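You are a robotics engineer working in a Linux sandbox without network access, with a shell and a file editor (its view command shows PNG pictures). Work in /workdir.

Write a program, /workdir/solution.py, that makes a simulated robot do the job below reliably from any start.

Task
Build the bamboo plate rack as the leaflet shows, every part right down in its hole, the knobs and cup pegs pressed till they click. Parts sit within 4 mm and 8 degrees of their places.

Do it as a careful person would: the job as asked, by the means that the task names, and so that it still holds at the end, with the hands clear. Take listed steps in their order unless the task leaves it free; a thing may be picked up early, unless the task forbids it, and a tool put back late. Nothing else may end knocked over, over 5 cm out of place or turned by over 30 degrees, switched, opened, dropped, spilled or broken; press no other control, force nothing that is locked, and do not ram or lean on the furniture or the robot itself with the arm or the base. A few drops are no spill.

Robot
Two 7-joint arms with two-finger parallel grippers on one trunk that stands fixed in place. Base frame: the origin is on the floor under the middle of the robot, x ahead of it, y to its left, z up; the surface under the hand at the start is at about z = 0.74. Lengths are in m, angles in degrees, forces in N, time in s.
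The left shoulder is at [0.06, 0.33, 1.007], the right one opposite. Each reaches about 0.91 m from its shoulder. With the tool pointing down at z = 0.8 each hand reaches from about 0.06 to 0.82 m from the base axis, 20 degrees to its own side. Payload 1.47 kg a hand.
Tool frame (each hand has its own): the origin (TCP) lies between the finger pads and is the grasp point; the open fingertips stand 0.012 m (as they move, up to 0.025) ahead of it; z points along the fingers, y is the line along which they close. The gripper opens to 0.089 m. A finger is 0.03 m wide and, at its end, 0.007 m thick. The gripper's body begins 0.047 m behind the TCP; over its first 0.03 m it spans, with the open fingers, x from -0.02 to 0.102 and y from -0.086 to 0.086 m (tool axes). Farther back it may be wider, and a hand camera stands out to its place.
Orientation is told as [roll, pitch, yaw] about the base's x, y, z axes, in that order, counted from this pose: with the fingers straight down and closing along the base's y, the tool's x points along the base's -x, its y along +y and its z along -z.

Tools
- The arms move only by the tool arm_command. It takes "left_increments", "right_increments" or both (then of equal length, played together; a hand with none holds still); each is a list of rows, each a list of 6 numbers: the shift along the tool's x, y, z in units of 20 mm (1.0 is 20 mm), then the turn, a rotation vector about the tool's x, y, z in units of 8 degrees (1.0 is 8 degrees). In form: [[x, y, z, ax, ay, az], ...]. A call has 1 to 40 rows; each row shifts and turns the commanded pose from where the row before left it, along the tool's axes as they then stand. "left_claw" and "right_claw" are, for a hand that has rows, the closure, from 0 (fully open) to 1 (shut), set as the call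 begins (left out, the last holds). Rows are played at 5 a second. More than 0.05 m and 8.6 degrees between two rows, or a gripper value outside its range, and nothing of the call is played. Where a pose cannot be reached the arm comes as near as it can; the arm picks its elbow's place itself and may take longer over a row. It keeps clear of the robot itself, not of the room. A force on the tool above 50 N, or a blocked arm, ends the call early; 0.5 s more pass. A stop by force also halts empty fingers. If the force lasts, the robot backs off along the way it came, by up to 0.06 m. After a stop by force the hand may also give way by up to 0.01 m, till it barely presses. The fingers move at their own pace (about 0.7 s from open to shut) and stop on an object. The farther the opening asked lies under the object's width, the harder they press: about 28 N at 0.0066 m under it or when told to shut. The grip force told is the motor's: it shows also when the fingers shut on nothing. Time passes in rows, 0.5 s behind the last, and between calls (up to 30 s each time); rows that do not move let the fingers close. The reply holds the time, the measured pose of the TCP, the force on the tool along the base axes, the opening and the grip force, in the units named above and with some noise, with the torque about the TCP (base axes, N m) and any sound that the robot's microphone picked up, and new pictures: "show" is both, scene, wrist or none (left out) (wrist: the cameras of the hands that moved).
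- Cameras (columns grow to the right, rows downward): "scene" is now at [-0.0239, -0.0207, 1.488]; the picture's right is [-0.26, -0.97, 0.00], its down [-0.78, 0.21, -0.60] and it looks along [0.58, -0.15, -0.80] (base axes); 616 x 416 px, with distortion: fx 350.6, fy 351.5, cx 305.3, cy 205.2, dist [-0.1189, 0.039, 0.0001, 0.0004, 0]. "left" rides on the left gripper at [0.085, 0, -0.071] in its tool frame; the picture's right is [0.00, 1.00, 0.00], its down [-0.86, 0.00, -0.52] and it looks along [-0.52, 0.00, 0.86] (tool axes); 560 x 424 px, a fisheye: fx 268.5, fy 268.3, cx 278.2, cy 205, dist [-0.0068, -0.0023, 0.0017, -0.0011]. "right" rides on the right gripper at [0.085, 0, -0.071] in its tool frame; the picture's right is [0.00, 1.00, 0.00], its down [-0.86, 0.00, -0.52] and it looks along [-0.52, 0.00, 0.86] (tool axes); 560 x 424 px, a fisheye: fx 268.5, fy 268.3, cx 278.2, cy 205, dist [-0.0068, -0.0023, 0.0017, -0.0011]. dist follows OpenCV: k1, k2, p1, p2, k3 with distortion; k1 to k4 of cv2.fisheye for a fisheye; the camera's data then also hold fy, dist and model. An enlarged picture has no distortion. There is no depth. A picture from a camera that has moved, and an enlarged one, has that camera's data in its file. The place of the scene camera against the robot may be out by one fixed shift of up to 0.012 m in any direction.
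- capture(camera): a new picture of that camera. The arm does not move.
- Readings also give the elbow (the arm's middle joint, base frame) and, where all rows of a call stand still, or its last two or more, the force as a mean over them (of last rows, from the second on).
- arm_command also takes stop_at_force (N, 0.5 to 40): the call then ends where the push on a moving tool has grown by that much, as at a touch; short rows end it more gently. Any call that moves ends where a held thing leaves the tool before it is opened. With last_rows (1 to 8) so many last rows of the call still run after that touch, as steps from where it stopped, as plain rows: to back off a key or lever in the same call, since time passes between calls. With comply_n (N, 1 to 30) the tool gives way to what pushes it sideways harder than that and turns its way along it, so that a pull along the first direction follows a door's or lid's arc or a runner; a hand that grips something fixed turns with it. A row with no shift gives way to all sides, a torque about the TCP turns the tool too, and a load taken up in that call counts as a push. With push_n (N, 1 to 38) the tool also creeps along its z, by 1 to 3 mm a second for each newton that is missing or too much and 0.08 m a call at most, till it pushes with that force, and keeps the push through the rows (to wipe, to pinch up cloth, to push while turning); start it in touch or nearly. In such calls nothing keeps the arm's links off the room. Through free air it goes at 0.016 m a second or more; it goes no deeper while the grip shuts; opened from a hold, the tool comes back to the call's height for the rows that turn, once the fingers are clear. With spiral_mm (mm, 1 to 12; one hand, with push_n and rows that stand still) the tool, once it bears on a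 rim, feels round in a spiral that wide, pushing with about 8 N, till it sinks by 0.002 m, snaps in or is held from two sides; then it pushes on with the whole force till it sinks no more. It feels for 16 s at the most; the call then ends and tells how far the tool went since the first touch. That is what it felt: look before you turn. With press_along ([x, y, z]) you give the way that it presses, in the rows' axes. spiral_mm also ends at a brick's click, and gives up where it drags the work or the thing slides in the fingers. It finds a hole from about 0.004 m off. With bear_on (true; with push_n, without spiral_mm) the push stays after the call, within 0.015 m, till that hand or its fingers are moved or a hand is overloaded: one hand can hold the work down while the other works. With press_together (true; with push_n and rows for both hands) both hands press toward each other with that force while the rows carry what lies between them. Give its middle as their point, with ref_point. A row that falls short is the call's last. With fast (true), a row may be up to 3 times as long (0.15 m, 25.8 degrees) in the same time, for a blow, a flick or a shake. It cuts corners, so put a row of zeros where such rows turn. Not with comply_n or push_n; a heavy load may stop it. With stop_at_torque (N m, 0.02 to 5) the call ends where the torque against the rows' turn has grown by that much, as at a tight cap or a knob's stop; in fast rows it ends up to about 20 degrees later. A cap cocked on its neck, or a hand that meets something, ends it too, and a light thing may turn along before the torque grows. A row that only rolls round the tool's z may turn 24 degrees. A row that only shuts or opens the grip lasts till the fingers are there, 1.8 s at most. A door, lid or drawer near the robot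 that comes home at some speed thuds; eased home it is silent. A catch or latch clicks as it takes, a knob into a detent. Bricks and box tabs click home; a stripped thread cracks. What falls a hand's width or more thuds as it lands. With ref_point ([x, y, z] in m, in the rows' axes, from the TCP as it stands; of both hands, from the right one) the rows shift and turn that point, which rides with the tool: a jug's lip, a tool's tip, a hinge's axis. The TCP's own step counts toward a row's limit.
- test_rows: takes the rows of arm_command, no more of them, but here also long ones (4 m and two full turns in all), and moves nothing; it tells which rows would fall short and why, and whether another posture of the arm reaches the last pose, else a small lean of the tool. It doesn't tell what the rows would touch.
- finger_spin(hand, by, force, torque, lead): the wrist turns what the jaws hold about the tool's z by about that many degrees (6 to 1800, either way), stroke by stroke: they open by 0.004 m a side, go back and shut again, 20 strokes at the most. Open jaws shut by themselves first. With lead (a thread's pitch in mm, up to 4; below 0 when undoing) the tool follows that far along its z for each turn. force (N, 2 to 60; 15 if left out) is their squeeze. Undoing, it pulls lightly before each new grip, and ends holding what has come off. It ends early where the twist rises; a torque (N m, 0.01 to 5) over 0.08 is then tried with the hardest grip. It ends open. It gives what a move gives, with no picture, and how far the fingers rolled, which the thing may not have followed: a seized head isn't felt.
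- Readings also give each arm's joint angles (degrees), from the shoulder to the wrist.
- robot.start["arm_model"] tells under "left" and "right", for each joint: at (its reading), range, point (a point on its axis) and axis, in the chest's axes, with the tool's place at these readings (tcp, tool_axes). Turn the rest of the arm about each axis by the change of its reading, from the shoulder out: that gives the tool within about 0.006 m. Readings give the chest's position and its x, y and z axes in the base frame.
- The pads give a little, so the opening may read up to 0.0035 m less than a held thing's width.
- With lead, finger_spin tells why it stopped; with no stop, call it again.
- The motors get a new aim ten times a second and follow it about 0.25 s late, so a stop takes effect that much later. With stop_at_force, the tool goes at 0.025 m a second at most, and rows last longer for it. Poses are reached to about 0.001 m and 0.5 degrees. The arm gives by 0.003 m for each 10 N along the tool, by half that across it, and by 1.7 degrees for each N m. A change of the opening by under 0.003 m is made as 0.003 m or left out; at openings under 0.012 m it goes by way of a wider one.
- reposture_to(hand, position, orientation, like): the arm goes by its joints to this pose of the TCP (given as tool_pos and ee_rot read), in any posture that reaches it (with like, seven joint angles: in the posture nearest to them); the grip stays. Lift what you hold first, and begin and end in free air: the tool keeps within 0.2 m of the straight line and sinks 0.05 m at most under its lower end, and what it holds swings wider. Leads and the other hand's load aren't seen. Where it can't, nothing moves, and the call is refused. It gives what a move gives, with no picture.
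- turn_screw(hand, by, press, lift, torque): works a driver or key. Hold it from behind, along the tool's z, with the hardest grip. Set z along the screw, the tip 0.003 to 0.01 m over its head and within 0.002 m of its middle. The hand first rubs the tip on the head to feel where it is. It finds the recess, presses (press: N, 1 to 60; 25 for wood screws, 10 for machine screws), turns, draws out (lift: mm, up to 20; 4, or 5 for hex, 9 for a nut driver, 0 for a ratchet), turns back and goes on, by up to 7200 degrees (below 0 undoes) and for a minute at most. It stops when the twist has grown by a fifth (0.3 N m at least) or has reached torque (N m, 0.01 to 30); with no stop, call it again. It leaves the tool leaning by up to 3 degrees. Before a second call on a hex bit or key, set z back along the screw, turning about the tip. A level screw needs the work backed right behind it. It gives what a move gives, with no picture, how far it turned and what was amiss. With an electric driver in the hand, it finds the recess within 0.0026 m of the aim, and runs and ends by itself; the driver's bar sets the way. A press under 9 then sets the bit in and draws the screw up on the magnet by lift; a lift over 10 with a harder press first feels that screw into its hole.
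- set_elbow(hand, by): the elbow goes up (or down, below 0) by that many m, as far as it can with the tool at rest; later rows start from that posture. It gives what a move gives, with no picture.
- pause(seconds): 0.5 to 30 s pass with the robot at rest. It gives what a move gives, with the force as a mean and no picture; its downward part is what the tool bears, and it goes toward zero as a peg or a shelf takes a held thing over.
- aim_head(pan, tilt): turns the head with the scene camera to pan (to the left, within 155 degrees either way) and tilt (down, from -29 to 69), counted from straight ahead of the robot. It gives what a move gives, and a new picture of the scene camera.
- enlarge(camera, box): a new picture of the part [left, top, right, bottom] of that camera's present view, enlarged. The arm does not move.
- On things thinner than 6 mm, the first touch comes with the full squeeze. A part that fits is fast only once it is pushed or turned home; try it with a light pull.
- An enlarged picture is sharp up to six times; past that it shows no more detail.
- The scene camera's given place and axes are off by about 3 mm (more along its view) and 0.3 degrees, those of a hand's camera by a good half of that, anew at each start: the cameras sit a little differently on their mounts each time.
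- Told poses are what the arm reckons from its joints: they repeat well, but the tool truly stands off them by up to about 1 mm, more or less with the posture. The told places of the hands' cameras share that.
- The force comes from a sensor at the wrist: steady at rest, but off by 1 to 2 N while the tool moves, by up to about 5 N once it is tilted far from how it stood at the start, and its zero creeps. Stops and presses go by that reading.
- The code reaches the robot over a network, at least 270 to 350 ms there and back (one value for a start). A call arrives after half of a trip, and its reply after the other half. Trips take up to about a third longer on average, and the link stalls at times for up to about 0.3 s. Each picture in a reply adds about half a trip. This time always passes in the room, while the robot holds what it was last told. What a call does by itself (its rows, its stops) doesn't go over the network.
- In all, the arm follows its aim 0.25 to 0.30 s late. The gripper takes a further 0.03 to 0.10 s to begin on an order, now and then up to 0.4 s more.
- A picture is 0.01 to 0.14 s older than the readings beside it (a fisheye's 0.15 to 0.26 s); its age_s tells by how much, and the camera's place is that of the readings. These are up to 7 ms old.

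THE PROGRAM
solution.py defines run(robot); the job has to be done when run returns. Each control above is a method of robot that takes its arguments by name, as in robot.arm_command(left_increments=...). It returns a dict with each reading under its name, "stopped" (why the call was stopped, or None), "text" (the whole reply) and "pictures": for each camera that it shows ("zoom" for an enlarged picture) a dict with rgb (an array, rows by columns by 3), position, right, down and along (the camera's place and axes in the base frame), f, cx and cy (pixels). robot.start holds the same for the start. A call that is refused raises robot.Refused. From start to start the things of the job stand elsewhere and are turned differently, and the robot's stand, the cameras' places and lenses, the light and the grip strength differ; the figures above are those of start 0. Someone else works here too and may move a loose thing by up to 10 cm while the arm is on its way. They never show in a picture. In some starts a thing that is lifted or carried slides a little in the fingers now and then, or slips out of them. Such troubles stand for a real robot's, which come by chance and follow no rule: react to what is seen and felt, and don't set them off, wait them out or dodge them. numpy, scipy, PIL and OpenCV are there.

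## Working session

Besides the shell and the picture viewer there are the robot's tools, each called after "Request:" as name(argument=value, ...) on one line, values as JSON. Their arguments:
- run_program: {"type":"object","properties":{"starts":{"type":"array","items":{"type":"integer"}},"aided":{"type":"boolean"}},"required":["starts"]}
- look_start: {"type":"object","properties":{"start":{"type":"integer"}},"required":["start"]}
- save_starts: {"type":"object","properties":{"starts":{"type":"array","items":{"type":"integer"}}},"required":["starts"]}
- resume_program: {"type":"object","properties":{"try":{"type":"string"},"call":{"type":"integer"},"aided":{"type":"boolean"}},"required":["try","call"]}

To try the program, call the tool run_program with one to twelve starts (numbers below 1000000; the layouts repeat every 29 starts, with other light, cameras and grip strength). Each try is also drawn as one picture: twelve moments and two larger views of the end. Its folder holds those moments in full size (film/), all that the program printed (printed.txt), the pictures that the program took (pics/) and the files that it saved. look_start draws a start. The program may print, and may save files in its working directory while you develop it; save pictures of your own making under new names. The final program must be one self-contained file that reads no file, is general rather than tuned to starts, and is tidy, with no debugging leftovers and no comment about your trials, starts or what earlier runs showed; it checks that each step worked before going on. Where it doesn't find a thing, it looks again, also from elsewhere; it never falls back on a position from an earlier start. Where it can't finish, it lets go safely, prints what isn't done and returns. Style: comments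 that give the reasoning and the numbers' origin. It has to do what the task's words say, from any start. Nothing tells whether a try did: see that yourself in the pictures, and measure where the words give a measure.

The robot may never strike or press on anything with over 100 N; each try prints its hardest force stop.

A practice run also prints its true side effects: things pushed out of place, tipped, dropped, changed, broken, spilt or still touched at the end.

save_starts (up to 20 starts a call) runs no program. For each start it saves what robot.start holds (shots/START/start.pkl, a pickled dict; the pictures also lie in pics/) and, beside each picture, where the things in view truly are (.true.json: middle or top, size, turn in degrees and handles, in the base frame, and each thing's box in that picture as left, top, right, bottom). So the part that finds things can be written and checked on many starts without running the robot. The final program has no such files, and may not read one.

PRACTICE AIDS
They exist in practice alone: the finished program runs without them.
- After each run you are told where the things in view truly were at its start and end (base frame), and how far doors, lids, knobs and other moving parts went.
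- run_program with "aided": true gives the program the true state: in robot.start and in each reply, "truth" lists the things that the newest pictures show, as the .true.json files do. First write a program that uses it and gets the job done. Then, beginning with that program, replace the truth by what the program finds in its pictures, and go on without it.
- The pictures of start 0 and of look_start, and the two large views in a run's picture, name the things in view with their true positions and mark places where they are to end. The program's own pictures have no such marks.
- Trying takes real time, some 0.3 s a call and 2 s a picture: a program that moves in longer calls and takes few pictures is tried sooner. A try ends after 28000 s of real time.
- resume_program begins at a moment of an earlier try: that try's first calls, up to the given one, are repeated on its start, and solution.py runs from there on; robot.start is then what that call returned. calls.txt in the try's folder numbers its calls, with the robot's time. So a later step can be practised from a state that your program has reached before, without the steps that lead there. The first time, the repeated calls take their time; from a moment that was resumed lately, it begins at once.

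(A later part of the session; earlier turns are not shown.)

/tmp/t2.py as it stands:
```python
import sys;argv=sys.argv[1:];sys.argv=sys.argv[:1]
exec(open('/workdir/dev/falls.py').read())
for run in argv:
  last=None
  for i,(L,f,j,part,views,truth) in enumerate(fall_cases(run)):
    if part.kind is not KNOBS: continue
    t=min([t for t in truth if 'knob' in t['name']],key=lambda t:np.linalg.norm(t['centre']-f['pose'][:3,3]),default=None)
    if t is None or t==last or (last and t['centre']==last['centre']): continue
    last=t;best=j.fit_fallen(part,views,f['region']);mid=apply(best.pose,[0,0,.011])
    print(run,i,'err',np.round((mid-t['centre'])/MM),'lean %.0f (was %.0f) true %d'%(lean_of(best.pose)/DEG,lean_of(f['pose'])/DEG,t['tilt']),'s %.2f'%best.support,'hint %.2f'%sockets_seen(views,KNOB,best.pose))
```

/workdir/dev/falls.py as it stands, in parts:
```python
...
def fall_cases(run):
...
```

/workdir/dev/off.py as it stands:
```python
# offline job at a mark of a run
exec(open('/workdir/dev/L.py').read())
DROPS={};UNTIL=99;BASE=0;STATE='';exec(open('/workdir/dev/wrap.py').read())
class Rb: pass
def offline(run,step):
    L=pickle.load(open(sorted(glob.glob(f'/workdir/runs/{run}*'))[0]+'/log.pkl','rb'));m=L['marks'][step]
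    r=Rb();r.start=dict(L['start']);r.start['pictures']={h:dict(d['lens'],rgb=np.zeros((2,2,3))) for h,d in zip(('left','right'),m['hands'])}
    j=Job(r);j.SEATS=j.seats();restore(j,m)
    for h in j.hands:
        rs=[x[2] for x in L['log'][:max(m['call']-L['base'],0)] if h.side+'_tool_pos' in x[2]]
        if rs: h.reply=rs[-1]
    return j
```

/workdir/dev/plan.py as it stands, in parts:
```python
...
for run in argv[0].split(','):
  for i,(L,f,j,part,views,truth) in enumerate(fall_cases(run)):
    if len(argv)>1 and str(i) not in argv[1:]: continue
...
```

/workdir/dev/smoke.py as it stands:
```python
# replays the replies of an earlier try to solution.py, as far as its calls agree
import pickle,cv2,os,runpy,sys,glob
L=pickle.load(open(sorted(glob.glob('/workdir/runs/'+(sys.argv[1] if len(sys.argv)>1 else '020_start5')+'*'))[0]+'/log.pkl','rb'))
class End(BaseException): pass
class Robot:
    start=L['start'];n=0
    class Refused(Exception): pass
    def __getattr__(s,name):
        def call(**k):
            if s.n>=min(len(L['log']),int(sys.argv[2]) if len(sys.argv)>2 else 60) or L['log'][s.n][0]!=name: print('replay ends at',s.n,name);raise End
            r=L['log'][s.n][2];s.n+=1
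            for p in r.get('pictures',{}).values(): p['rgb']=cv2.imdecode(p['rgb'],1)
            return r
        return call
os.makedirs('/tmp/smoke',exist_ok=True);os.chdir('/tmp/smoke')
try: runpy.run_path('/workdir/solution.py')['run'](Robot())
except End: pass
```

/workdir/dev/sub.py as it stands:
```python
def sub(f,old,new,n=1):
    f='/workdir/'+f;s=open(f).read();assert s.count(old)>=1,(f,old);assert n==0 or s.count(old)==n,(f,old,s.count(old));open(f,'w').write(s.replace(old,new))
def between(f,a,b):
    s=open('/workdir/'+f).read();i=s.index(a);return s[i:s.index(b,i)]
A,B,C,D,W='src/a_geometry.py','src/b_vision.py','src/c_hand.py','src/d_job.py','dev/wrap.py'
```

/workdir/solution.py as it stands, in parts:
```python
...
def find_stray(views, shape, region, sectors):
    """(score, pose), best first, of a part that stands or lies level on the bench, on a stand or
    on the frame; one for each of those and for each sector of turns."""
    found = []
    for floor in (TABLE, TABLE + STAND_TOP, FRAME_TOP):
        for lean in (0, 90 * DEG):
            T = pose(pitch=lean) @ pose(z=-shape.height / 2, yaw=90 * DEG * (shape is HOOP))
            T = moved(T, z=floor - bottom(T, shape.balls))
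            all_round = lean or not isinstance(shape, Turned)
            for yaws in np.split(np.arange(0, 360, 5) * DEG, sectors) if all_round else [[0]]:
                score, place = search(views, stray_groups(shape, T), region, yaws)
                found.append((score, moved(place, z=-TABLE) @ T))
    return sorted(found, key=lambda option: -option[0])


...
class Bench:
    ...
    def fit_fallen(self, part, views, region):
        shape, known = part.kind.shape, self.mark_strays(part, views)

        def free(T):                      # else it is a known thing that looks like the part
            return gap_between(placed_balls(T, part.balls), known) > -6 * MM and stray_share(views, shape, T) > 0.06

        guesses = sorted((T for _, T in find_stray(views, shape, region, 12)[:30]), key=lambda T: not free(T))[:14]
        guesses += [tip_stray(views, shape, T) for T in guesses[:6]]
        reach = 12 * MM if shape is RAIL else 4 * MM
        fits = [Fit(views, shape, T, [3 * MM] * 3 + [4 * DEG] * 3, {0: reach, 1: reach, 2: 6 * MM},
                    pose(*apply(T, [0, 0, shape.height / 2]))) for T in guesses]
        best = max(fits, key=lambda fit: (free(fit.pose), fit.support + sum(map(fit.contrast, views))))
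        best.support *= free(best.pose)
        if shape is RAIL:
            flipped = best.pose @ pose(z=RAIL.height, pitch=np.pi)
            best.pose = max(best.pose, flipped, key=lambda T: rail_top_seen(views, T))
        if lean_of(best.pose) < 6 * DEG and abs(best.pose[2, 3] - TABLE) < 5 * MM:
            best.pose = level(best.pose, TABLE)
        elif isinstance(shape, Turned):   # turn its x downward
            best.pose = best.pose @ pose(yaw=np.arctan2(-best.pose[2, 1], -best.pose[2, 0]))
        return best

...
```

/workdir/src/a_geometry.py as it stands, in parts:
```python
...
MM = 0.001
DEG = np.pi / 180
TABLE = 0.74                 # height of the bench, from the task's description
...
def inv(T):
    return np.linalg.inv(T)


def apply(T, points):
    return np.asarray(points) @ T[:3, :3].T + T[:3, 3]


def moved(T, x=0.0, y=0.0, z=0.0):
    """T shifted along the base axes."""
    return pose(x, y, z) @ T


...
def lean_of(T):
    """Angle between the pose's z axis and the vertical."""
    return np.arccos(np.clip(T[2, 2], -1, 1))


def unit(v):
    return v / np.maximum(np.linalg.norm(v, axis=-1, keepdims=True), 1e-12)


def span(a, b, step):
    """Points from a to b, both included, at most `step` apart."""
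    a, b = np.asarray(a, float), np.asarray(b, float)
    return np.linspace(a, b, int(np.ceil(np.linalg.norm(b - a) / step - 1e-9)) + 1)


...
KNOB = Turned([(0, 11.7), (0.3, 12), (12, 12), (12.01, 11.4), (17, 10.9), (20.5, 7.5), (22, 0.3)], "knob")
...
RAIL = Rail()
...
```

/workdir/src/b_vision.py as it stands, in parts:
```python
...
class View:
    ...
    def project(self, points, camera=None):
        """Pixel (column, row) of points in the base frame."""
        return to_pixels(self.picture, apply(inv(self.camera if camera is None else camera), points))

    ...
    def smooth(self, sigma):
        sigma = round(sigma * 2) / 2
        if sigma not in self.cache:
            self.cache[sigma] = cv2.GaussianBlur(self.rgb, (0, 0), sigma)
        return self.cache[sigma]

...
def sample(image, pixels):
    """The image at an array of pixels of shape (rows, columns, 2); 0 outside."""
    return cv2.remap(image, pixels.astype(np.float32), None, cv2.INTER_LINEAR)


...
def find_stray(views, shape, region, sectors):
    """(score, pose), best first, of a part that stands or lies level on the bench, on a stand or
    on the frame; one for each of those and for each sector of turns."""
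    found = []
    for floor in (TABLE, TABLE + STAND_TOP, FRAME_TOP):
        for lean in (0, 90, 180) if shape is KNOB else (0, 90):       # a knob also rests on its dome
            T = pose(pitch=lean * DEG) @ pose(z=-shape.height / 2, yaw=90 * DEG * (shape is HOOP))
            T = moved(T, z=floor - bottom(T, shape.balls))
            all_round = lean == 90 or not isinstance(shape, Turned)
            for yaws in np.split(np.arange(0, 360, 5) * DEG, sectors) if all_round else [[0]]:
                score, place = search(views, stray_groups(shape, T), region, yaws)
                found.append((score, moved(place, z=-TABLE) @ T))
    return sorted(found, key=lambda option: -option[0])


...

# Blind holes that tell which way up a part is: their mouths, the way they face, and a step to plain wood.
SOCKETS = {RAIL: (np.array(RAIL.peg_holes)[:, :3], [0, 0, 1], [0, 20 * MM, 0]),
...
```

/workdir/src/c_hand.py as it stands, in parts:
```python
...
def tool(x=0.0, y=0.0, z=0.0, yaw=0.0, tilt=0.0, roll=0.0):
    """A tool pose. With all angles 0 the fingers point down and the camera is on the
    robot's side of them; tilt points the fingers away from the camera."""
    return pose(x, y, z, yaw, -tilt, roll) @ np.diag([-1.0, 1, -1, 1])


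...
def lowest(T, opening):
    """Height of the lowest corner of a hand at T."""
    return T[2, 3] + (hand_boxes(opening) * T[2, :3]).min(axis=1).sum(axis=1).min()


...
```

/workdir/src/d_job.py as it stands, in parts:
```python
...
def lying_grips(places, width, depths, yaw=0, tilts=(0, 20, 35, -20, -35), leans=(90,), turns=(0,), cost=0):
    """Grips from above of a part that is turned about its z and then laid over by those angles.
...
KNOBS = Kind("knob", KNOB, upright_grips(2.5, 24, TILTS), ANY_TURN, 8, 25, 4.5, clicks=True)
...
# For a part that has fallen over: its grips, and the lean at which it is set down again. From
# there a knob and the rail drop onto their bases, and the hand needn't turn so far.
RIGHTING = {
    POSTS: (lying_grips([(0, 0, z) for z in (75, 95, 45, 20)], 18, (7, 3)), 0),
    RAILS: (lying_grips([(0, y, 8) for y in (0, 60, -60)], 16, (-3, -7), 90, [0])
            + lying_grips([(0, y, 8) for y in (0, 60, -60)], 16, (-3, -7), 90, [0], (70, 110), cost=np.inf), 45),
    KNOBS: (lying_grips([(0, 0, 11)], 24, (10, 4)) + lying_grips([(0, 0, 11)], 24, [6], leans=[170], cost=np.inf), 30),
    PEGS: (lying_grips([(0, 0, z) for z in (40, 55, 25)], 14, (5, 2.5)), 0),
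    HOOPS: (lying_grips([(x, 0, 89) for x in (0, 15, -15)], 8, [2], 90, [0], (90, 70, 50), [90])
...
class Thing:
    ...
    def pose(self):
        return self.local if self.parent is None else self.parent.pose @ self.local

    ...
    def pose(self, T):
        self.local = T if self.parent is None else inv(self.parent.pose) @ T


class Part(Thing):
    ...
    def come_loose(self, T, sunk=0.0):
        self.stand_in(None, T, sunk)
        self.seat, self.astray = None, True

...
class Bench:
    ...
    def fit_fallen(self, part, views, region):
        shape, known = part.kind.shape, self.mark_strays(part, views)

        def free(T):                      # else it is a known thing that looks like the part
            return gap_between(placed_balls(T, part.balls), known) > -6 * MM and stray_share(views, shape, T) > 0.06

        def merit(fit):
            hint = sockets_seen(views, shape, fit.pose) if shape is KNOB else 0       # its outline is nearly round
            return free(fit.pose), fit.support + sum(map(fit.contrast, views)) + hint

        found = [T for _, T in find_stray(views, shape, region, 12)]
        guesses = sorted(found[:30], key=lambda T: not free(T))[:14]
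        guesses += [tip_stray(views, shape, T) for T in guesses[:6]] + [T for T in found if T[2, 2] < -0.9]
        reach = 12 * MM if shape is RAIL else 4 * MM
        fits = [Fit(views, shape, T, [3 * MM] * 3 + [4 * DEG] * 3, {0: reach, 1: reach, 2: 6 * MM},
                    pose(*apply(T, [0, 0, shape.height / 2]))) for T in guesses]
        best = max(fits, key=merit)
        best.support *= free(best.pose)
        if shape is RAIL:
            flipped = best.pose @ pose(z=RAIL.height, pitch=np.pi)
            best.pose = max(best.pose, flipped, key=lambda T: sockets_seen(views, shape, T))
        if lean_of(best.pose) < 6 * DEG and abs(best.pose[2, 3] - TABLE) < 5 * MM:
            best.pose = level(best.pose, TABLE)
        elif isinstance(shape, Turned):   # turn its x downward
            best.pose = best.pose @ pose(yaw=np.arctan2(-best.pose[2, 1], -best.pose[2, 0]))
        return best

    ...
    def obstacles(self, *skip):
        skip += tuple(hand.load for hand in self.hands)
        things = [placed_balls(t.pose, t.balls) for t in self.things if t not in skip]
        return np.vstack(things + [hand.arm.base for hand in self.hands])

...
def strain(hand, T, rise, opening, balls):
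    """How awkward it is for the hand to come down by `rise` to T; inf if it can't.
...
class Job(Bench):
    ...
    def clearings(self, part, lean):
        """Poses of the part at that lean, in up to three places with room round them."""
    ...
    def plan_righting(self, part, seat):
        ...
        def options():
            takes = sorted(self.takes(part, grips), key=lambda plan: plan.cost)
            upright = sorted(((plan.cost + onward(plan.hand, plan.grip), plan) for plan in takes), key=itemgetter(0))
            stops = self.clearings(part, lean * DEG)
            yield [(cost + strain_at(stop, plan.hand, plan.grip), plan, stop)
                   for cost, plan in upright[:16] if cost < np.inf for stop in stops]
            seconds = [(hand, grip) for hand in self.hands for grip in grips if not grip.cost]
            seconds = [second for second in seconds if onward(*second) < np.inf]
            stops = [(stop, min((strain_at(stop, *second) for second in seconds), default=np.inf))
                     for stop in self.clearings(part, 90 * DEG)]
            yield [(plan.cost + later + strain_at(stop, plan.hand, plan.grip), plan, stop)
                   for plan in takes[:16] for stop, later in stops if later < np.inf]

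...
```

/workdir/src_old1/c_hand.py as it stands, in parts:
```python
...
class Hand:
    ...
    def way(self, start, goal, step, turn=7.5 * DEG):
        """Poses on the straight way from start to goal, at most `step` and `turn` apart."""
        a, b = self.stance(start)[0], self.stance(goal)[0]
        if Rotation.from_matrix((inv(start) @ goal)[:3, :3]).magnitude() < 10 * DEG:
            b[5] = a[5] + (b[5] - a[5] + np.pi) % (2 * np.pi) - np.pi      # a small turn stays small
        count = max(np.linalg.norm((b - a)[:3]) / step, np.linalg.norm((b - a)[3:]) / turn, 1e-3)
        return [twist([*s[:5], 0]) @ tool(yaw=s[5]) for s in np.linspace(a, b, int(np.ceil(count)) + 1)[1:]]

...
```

View /workdir/v/a.png

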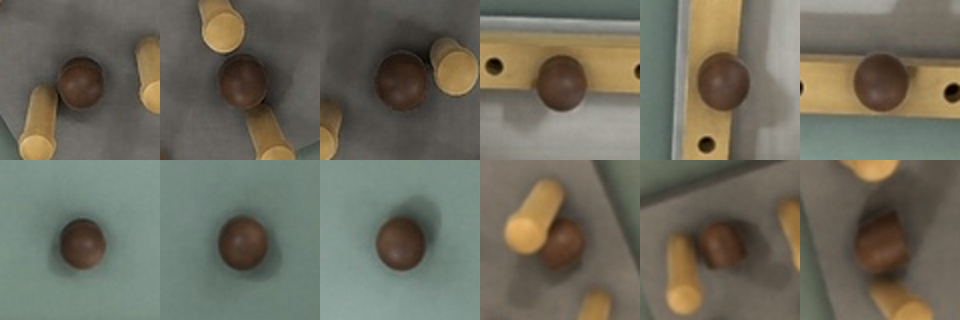

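```bash
cd /workdir; cat > /tmp/e.py <<'E'
exec(open('/workdir/dev/sub.py').read())
sub(B,'''        for lean in (0, 90, 180) if shape is KNOB else (0, 90):       # a knob also rests on its dome
            T = pose(pitch=lean * DEG) @''','''        for lean in (0, 90 * DEG):
            T = pose(pitch=lean) @''')
sub(B,"all_round = lean == 90 or not isinstance(shape, Turned)","all_round = lean or not isinstance(shape, Turned)")
s=open('/workdir/'+B).read();s=s[:s.index('# Blind holes that tell')]+'''def holes_seen(views, T, mouths, facing, aside, darkness):
    """Above 0 if the pictures show holes at those points of a part at pose T: there they are
    darker by that share than the wood `aside`. A view counts if it looks at the holes' face more
    squarely than 1 / |facing|, the cosine."""
    total, spots = 0.0, mouths + span([-5 * MM, 0, 0], [5 * MM, 0, 0], MM)[:, None]
    for view in views:
        if unit(apply(inv(T), view.camera[:3, 3]) - mouths.mean(axis=0)) @ facing > 1:
            red = view.smooth(1.0)[..., 0]
            holes, wood = [sample(red, view.project(apply(T, points))) for points in (spots, spots + aside)]
            total += 1 - darkness - np.median((holes + 1) / (wood + 1), axis=1).min()
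    return total
'''
s=s[:s.index('def holes_seen')]+'''def which_way_up(views, shape, T):
    """The pose T or the upturned one: the rail and a knob have much the same outline either way.

    Blind holes tell. Those for the pegs are at least 5 % darker than the rail, even seen at a
    slant; a knob's bore is 80 % darker than its rim, twice what its gloss accounts for.
    """
    if shape is RAIL:
        mouths, face, aside, slant, dark, pivot = np.array(RAIL.peg_holes)[:, :3], 1, 20 * MM, 0.1, 0.05, 8 * MM
    else:
        mouths, face, aside, slant, dark, pivot = np.zeros((1, 3)), -1, 8.5 * MM, 0.7, 0.55, 6.5 * MM
    spots = mouths + span([-5 * MM, 0, 0], [5 * MM, 0, 0], MM)[:, None]

    def evidence(T, view):
        if face * unit(apply(inv(T), view.camera[:3, 3]) - mouths.mean(axis=0))[2] < slant:
            return 0.0
        holes, wood = [sample(view.smooth(1.0)[..., 0], view.project(apply(T, spots + [0, y, 0]))) for y in (0, aside)]
        return 1 - dark - np.median((holes + 1) / (wood + 1), axis=1).min()

    return max(T, T @ pose(z=2 * pivot, pitch=np.pi), key=lambda T: sum(evidence(T, view) for view in views))
'''
open('/workdir/'+B,'w').write(s)
sub(D,between(D,'        def merit(fit):','        found = [T for _, T in find_stray'),'')
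sub(D,"+ [T for T in found if T[2, 2] < -0.9]","+ [T for T in found if T[2, 2] > 0.9][:3]")
sub(D,"        best = max(fits, key=merit)\n","        best = max(fits, key=lambda fit: (free(fit.pose), fit.support + sum(map(fit.contrast, views))))\n")
sub(D,between(D,'''        if shape is RAIL:
            flipped''','        if lean_of(best.pose) < 6'),'''        if shape in (RAIL, KNOB):
            best.pose = which_way_up(views, shape, best.pose)
''')
E
python3 /tmp/e.py; awk 'length>120' src/*.py; sed -i "s/,'hint %.2f'%sockets_seen(views,KNOB,best.pose))/)/" /tmp/t2.py;  K=$(grep -l "truth \[('post knob'" runs/0[23]*/trace.txt | xargs -n1 dirname | while read d; do [ -f $d/log.pkl ] && basename $d; done | tr '\n' ' '); echo $K | wc -w; (timeout 570 python3 /tmp/t2.py $(echo $K | cut -d' ' -f1-9) > /tmp/o1 2>&1 &  timeout 570 python3 /tmp/t2.py $(echo $K | cut -d' ' -f10-) > /tmp/o2 2>&1; wait); cat /tmp/o1 /tmp/o2
```

```text
19
030_start16 0 err [-1.  2. -1.] lean 2 (was 1) true 0 s 0.78
030_start17 4 err [-1.  0.  2.] lean 92 (was 94) true 100 s 0.72
030_start2 3 err [1. 0. 0.] lean 0 (was 0) true 0 s 0.92
030_start9 0 err [ 0. -1.  1.] lean 177 (was 2) true 180 s 0.78
031_start10 1 err [-0.  0. -1.] lean 3 (was 88) true 0 s 0.88
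031_start10 2 err [ 0.  0. -0.] lean 89 (was 91) true 90 s 0.97
031_start10 3 err [-0.  0.  0.] lean 0 (was 0) true 0 s 1.00
031_start3 3 err [-88. -14.  14.] lean 88 (was 91) true 103 s 0.49
031_start4 0 err [3. 1. 3.] lean 95 (was 128) true 138 s 0.63
031_start4 1 err [75. 97. 22.] lean 91 (was 90) true 0 s 0.42
031_start6 1 err [ 0. -0. -2.] lean 2 (was 92) true 0 s 0.97
031_start6 2 err [-1. -1. -1.] lean 178 (was 3) true 166 s 0.87
031_start8 0 err [-2.  3. -4.] lean 176 (was 108) true 138 s 0.72
031_start8 1 err [ 0. -1. -0.] lean 115 (was 86) true 138 s 0.74
031_start8 2 err [-0.  0. -0.] lean 96 (was 97) true 100 s 0.94
031_start8 3 err [-0. -1.  0.] lean 0 (was 0) true 0 s 0.96
031_start8 4 err [-0. -0.  0.] lean 0 (was 0) true 0 s 0.98
032_start11 1 err [ 2. -1.  1.] lean 122 (was 7) true 138 s 0.73
032_start11 3 err [ 1. -1.  1.] lean 95 (was 95) true 100 s 0.96
032_start11 4 err [ 0. -1. -0.] lean 102 (was 99) true 100 s 1.00
032_start11 5 err [ 0. -1.  0.] lean 0 (was 0) true 0 s 1.00
035_start0 1 err [-0.  0.  0.] lean 0 (was 0) true 0 s 0.99
035_start12 1 err [-1.  1.  0.] lean 0 (was 0) true 0 s 0.94
035_start13 1 err [ 0. -0.  1.] lean 177 (was 3) true 180 s 0.97
035_start16 1 err [-0.  1.  0.] lean 0 (was 0) true 0 s 0.99
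035_start19 1 err [-1. -1.  0.] lean 0 (was 0) true 0 s 1.00
035_start2 1 err [1. 0. 0.] lean 0 (was 0) true 0 s 0.97
035_start5 1 err [-0. -0.  0.] lean 0 (was 0) true 0 s 1.00
035_start7 1 err [-1.  1.  0.] lean 0 (was 0) true 0 s 0.98
```

```bash
cd /workdir; SLIP=127 python3 build.py 4 035_start13 3; python3 dev/smoke.py 2>&1 | tail -1
```

```text
resume 035_start13 call 127
 t=0
```

Request:
resume_program(try="035_start13", call=127, aided=true)

```text
start 13: the program ran to its end; ended at 388 s after 52 calls; force stops 0; side effects: none; picture: runs/036_start13/film.png
truly, at the start (base frame, m): plate rack frame middle [0.59, -0.026, 0.758], turned -98.0 degrees; plate hoop middle [0.454, 0.23, 0.791], turned 12.0 degrees; plate hoop middle [0.493, 0.238, 0.791], turned 12.0 degrees; plate hoop middle [0.532, 0.246, 0.791], turned 12.0 degrees; plate hoop middle [0.572, 0.254, 0.791], turned 12.0 degrees; plate hoop middle [0.611, 0.262, 0.791], turned 12.0 degrees; plate hoop middle [0.65, 0.27, 0.791], turned 12.0 degrees; plate hoop middle [0.689, 0.279, 0.791], turned 12.0 degrees; cup rail middle [0.435, -0.047, 0.748], turned -93.0 degrees; rack post middle [0.655, -0.266, 0.813], turned -93.0 degrees; rack post middle [0.653, -0.326, 0.813], turned -93.0 degrees; spoon pot middle [0.479, -0.48, 0.782], turned -135.0 degrees; post knob middle [0.403, -0.259, 0.751], turned 38.0 degrees; post knob middle [0.48, -0.409, 0.751], turned -132.0 degrees; cup peg middle [0.595, -0.264, 0.787], turned -93.0 degrees; cup peg middle [0.593, -0.324, 0.787], turned -93.0 degrees
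truly, at the end (base frame, m): plate rack frame middle [0.59, -0.026, 0.758], turned -98.0 degrees; plate hoop middle [0.454, 0.23, 0.791], turned 12.0 degrees; plate hoop middle [0.493, 0.238, 0.791], turned 12.0 degrees; plate hoop middle [0.532, 0.246, 0.791], turned 12.0 degrees; plate hoop middle [0.572, 0.254, 0.791], turned 12.0 degrees; plate hoop middle [0.611, 0.262, 0.791], turned 12.0 degrees; plate hoop middle [0.65, 0.27, 0.791], turned 12.0 degrees; plate hoop middle [0.689, 0.279, 0.791], turned 12.0 degrees; cup rail middle [0.662, -0.035, 0.876], turned -98.0 degrees; rack post middle [0.642, -0.183, 0.825], turned -85.0 degrees; rack post middle [0.682, 0.114, 0.825], turned -81.0 degrees; spoon pot middle [0.479, -0.48, 0.782], turned -135.0 degrees; post knob middle [0.442, -0.261, 0.751], turned 120.0 degrees; post knob middle [0.682, 0.114, 0.895], turned -20.0 degrees; cup peg middle [0.595, -0.264, 0.787], turned -93.0 degrees; cup peg middle [0.593, -0.324, 0.787], turned -93.0 degrees
The rack is built.
fknob178 t=388
```

```bash
cd /workdir; cat > /tmp/e.py <<'E'
exec(open('/workdir/dev/sub.py').read())
sub(D,'''            takes = sorted(self.takes(part, grips), key=lambda plan: plan.cost)
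''','''            best = {}                     # of each grip its easiest turn
            for plan in sorted(self.takes(part, grips), key=lambda plan: plan.cost):
                best.setdefault((plan.hand, id(plan.grip)), plan)
            takes = list(best.values())
''')
sub(D,"for plan in takes[:16] for stop, later","for plan in takes[:20] for stop, later")
E
python3 /tmp/e.py; sed -i 's/^  for i,(L,f,j,part,views,truth) in enumerate(fall_cases(run)):/&/' dev/plan.py; (python3 dev/plan.py 036_start13,035_start12,035_start16,035_start19 > /tmp/o1 2>&1 & python3 dev/plan.py 032_start11,033_start15,031_start8 > /tmp/o2 2>&1; wait); cat /tmp/o1 /tmp/o2 | sed 's/cannot unpack non-iterable NoneType object/NONE/; s/\[ 0.  0. 15.\]//' | cut -c5-150
```

```text
start13 0 knob [-0.115 -0.254 -0.024] lean 178 257  NONE 14s
start12 2 cup peg [-0.108 -0.298 -0.009] lean 88 180  right cost 0.9/0.0 open 32 hand lean 23 -> 70 [ 0.345 -0.154  0.74 ] 0 9s
start16 2 cup peg [-0.182 -0.215 -0.029] lean 90 133  right cost 1.2/0.0 open 32 hand lean 20 -> 70 [ 0.36  -0.185  0.74 ] 0 6s
start19 2 cup peg [ 0.011 -0.327 -0.008] lean 89 51  right cost 1.0/2.0 open 32 hand lean 1 -> 0 [ 0.339 -0.058  0.749] 90 11s
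start19 3 cup peg [-0.162 -0.049 -0.028] lean 88 337  right cost 0.2/0.0 open 32 hand lean 18 -> 70 [ 0.36 -0.17  0.74] 0 11s
start19 7 hoop [-0.05  -0.107 -0.002] lean 75 36  right cost 1.7/2.0 open 26 hand lean 26 -> 50 [0.334 0.069 0.739] 0 4s
start19 9 hoop [ 0.134  0.365 -0.018] lean 112 26  left cost -0.3/inf open 26 hand lean 2 -> 20 [ 0.39  -0.037  0.744] 90 2s
start19 10 hoop [ 0.183  0.314 -0.032] lean 90 6  left cost 0.2/inf open 26 hand lean 20 -> 20 [0.327 0.024 0.744] 90 2s
start19 11 hoop [-0.161  0.05  -0.032] lean 91 26  right cost 0.1/0.0 open 26 hand lean 1 -> 90 [ 0.359 -0.179  0.74 ] 0 2s
start11 2 knob [-0.124 -0.236 -0.024] lean 130 32  right cost -0.0/1.0 open 42 hand lean 20 -> 20 [0.385 0.105 0.752] 90 10s
start11 3 knob [-0.159  0.125 -0.023] lean 95 47  left cost -0.4/0.0 open 42 hand lean 5 -> 0 [0.375 0.117 0.752] 90 10s
start11 4 knob [-0.158  0.124 -0.024] lean 99 67  left cost -0.3/1.0 open 42 hand lean 9 -> 60 [0.386 0.116 0.742] 30 2s
start11 6 hoop [-0.07   0.139 -0.023] lean 91 27  left cost 4.6/inf open 13 hand lean 10 -> 0 [ 0.391 -0.004  0.744] 90 5s
start11 8 hoop [-0.159  0.05  -0.03 ] lean 90 81  right cost -0.0/0.0 open 26 hand lean 0 -> 90 [ 0.368 -0.208  0.74 ] 0 3s
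start11 9 hoop [-0.118  0.068 -0.01 ] lean 72 133  left cost 1.9/2.0 open 26 hand lean 12 -> 70 [0.381 0.042 0.739] 0 5s
start11 10 hoop [-0.178 -0.062 -0.031] lean 91 40  right cost -0.1/0.0 open 26 hand lean 1 -> 90 [ 0.367 -0.208  0.739] 0 2s
start11 11 hoop [ 0.003  0.175 -0.013] lean 90 17  left cost 2.1/inf open 26 hand lean 27 -> 0 [ 0.389 -0.014  0.744] 90 2s
start11 12 hoop [-0.159  0.05  -0.031] lean 90 66  right cost 1.9/0.0 open 26 hand lean 0 -> 90 [ 0.365 -0.207  0.74 ] 0 3s
start11 13 hoop [ 0.064  0.233 -0.022] lean 90 12 [-20.   0.  35.] left cost 3.1/inf open 26 hand lean 15 -> 0 [ 0.39  -0.004  0.744] 90 2s
start11 16 hoop [ 0.06   0.236 -0.023] lean 90 21 [-20.   0.  35.] left cost 3.5/inf open 26 hand lean 25 -> 20 [ 0.378 -0.004  0.744] 90 3s
start11 17 hoop [-0.157 -0.048 -0.032] lean 90 33  right cost 3.6/2.0 open 13 hand lean 20 -> 70 [ 0.374 -0.058  0.739] 0 2s
start15 0 post [ 0.033 -0.241 -0.007] lean 90 75 [ -5. -19.  35.] right cost 1.5/2.0 open 36 hand lean 25 -> 20 [0.394 0.074 0.75 ] 90 9s
start15 1 post [-0.12   0.1   -0.027] lean 90 280  left cost 2.7/0.0 open 36 hand lean 35 -> 55 [0.401 0.14  0.74 ] 0 10s
start8 0 knob [ 0.026 -0.212 -0.022] lean 108 19  right cost 1.1/1.0 open 42 hand lean 18 -> 60 [ 0.371 -0.139  0.742] 30 2s
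start8 1 knob [-0.115 -0.159 -0.024] lean 86 11  right cost 5.5/1.0 open 29 hand lean 42 -> 25 [ 0.437 -0.234  0.742] 30 2s
start8 2 knob [-0.086 -0.235 -0.025] lean 97 38  right cost 0.1/1.0 open 42 hand lean 16 -> 60 [ 0.371 -0.139  0.742] 30 2s
start8 5 cup peg [-0.    -0.25  -0.028] lean 90 8  right cost 6.7/2.0 open 19 hand lean 36 -> 20 [ 0.36  -0.126  0.749] 90 6s
start8 8 cup peg [-0.14  -0.076 -0.028] lean 88 295  right cost 0.2/0.0 open 32 hand lean 18 -> 70 [ 0.372 -0.164  0.74 ] 0 11s
start8 10 hoop [ 0.061  0.175 -0.002] lean 101 14 [  5. -19.  35.] NONE 3s
start8 15 hoop [ 0.093  0.203 -0.007] lean 89 21  left cost 7.6/1.0 open 13 hand lean 40 -> 50 [ 0.378 -0.239  0.74 ] 0 2s
```

```bash
cd /workdir; cat > /tmp/t4.py <<'E'
import sys;sys.argv=sys.argv[:1]
exec(open('/workdir/dev/falls.py').read())
L,f,j,part,views,truth=next(fall_cases('036_start13'));part.come_loose(f['pose'])
grips=RIGHTING[KNOBS][0];tk=list(j.takes(part,grips));stops=j.clearings(part,90*DEG);balls=j.obstacles(part)
for k,g in enumerate(grips):
    n=[p for p in tk if p.grip is g]
    if n: T=moved(stops[0]@g.pose,z=5*MM);print(k,g.cost,len(n),'stop lean %.0f low %.1f'%(lean_of(T@inv(tool()))/DEG,(lowest(T,42*MM)-TABLE)/MM),[round(min(strain(h,moved(s@g.pose,z=5*MM),.025,.042,balls) for s in stops),1) for h in j.hands])
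E
python3 /tmp/t4.py
```

```text
20 inf 31 stop lean 80 low -78.2 [inf, inf]
21 inf 30 stop lean 100 low -106.9 [inf, inf]
22 inf 27 stop lean 115 low -159.7 [inf, inf]
23 inf 25 stop lean 60 low -42.7 [inf, inf]
24 inf 20 stop lean 45 low -11.1 [inf, inf]
25 inf 29 stop lean 80 low -21.7 [inf, inf]
26 inf 24 stop lean 60 low -3.7 [inf, inf]
27 inf 11 stop lean 45 low -5.6 [inf, inf]
28 inf 31 stop lean 100 low -89.9 [inf, inf]
29 inf 29 stop lean 115 low -159.7 [inf, inf]
```

```bash
cd /workdir; cat > /tmp/e.py <<'E'
exec(open('/workdir/dev/sub.py').read())
sub(D,'''    KNOBS: (lying_grips([(0, 0, 11)], 24, (10, 4)) + lying_grips([(0, 0, 11)], 24, [6], leans=[170], cost=np.inf), 30),
''','''    KNOBS: (lying_grips([(0, 0, 11)], 24, (10, 4)) + lying_grips([(0, 0, 6)], 24, [4], 0, [0], [135], cost=np.inf), 30),
''')
sub(D,'''# there a knob and the rail drop onto their bases, and the hand needn't turn so far.
''','''# there a knob and the rail drop onto their bases, and the hand needn't turn so far. A grip of
# endless cost serves only to lay the part down better, as for a knob that rests on its dome.
''')
E
python3 /tmp/e.py; python3 /tmp/t4.py; python3 dev/plan.py 036_start13; SLIP=127 python3 build.py 5 035_start13 3
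```

```text
20 inf 19 stop lean 45 low -0.9 [inf, inf]
21 inf 2 stop lean 45 low 4.6 [np.float64(2.3), np.float64(2.3)]
036_start13 0 knob [-0.115 -0.254 -0.024] lean 178 21 [ 0.  0. 15.] right cost 1.8/inf open 42 hand lean 44 -> 45 [ 0.434 -0.054  0.752] 90 5s
resume 035_start13 call 127
```

Request:
resume_program(try="035_start13", call=127)

```text
start 13: the program ran to its end; ended at 596 s after 144 calls; force stops 0; side effects: none; picture: runs/037_start13/film.png
truly, at the start (base frame, m): plate rack frame middle [0.59, -0.026, 0.758], turned -98.0 degrees; plate hoop middle [0.454, 0.23, 0.791], turned 12.0 degrees; plate hoop middle [0.493, 0.238, 0.791], turned 12.0 degrees; plate hoop middle [0.532, 0.246, 0.791], turned 12.0 degrees; plate hoop middle [0.572, 0.254, 0.791], turned 12.0 degrees; plate hoop middle [0.611, 0.262, 0.791], turned 12.0 degrees; plate hoop middle [0.65, 0.27, 0.791], turned 12.0 degrees; plate hoop middle [0.689, 0.279, 0.791], turned 12.0 degrees; cup rail middle [0.435, -0.047, 0.748], turned -93.0 degrees; rack post middle [0.655, -0.266, 0.813], turned -93.0 degrees; rack post middle [0.653, -0.326, 0.813], turned -93.0 degrees; spoon pot middle [0.479, -0.48, 0.782], turned -135.0 degrees; post knob middle [0.403, -0.259, 0.751], turned 38.0 degrees; post knob middle [0.48, -0.409, 0.751], turned -132.0 degrees; cup peg middle [0.595, -0.264, 0.787], turned -93.0 degrees; cup peg middle [0.593, -0.324, 0.787], turned -93.0 degrees
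truly, at the end (base frame, m): plate rack frame middle [0.59, -0.026, 0.758], turned -98.0 degrees; plate hoop middle [0.454, 0.23, 0.791], turned 12.0 degrees; plate hoop middle [0.493, 0.238, 0.791], turned 12.0 degrees; plate hoop middle [0.532, 0.246, 0.791], turned 12.0 degrees; plate hoop middle [0.572, 0.254, 0.791], turned 12.0 degrees; plate hoop middle [0.611, 0.262, 0.791], turned 12.0 degrees; plate hoop middle [0.65, 0.27, 0.791], turned 12.0 degrees; plate hoop middle [0.689, 0.279, 0.791], turned 12.0 degrees; cup rail middle [0.662, -0.034, 0.876], turned -98.0 degrees; rack post middle [0.642, -0.183, 0.825], turned -85.0 degrees; rack post middle [0.682, 0.114, 0.825], turned -81.0 degrees; spoon pot middle [0.479, -0.48, 0.782], turned -135.0 degrees; post knob middle [0.682, 0.114, 0.895], turned 153.0 degrees; post knob middle [0.642, -0.183, 0.895], turned -20.0 degrees; cup peg middle [0.595, -0.264, 0.787], turned -93.0 degrees; cup peg middle [0.593, -0.324, 0.787], turned -93.0 degrees
Trying again: the knob isn't where it was.
The rack is built.
fknob177 fknob98 fknob0 fknob0 t=596
```

```bash
cd /workdir; rm -rf src_old7; cp -r src src_old7; python3 build.py; python3 dev/smoke.py; df -h /workdir | tail -1; du -sh runs
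```

```text
replay ends at 40 arm_command
 t=80
/dev/vda        252G  7.3G   74G   9% /
5.6G	runs
```

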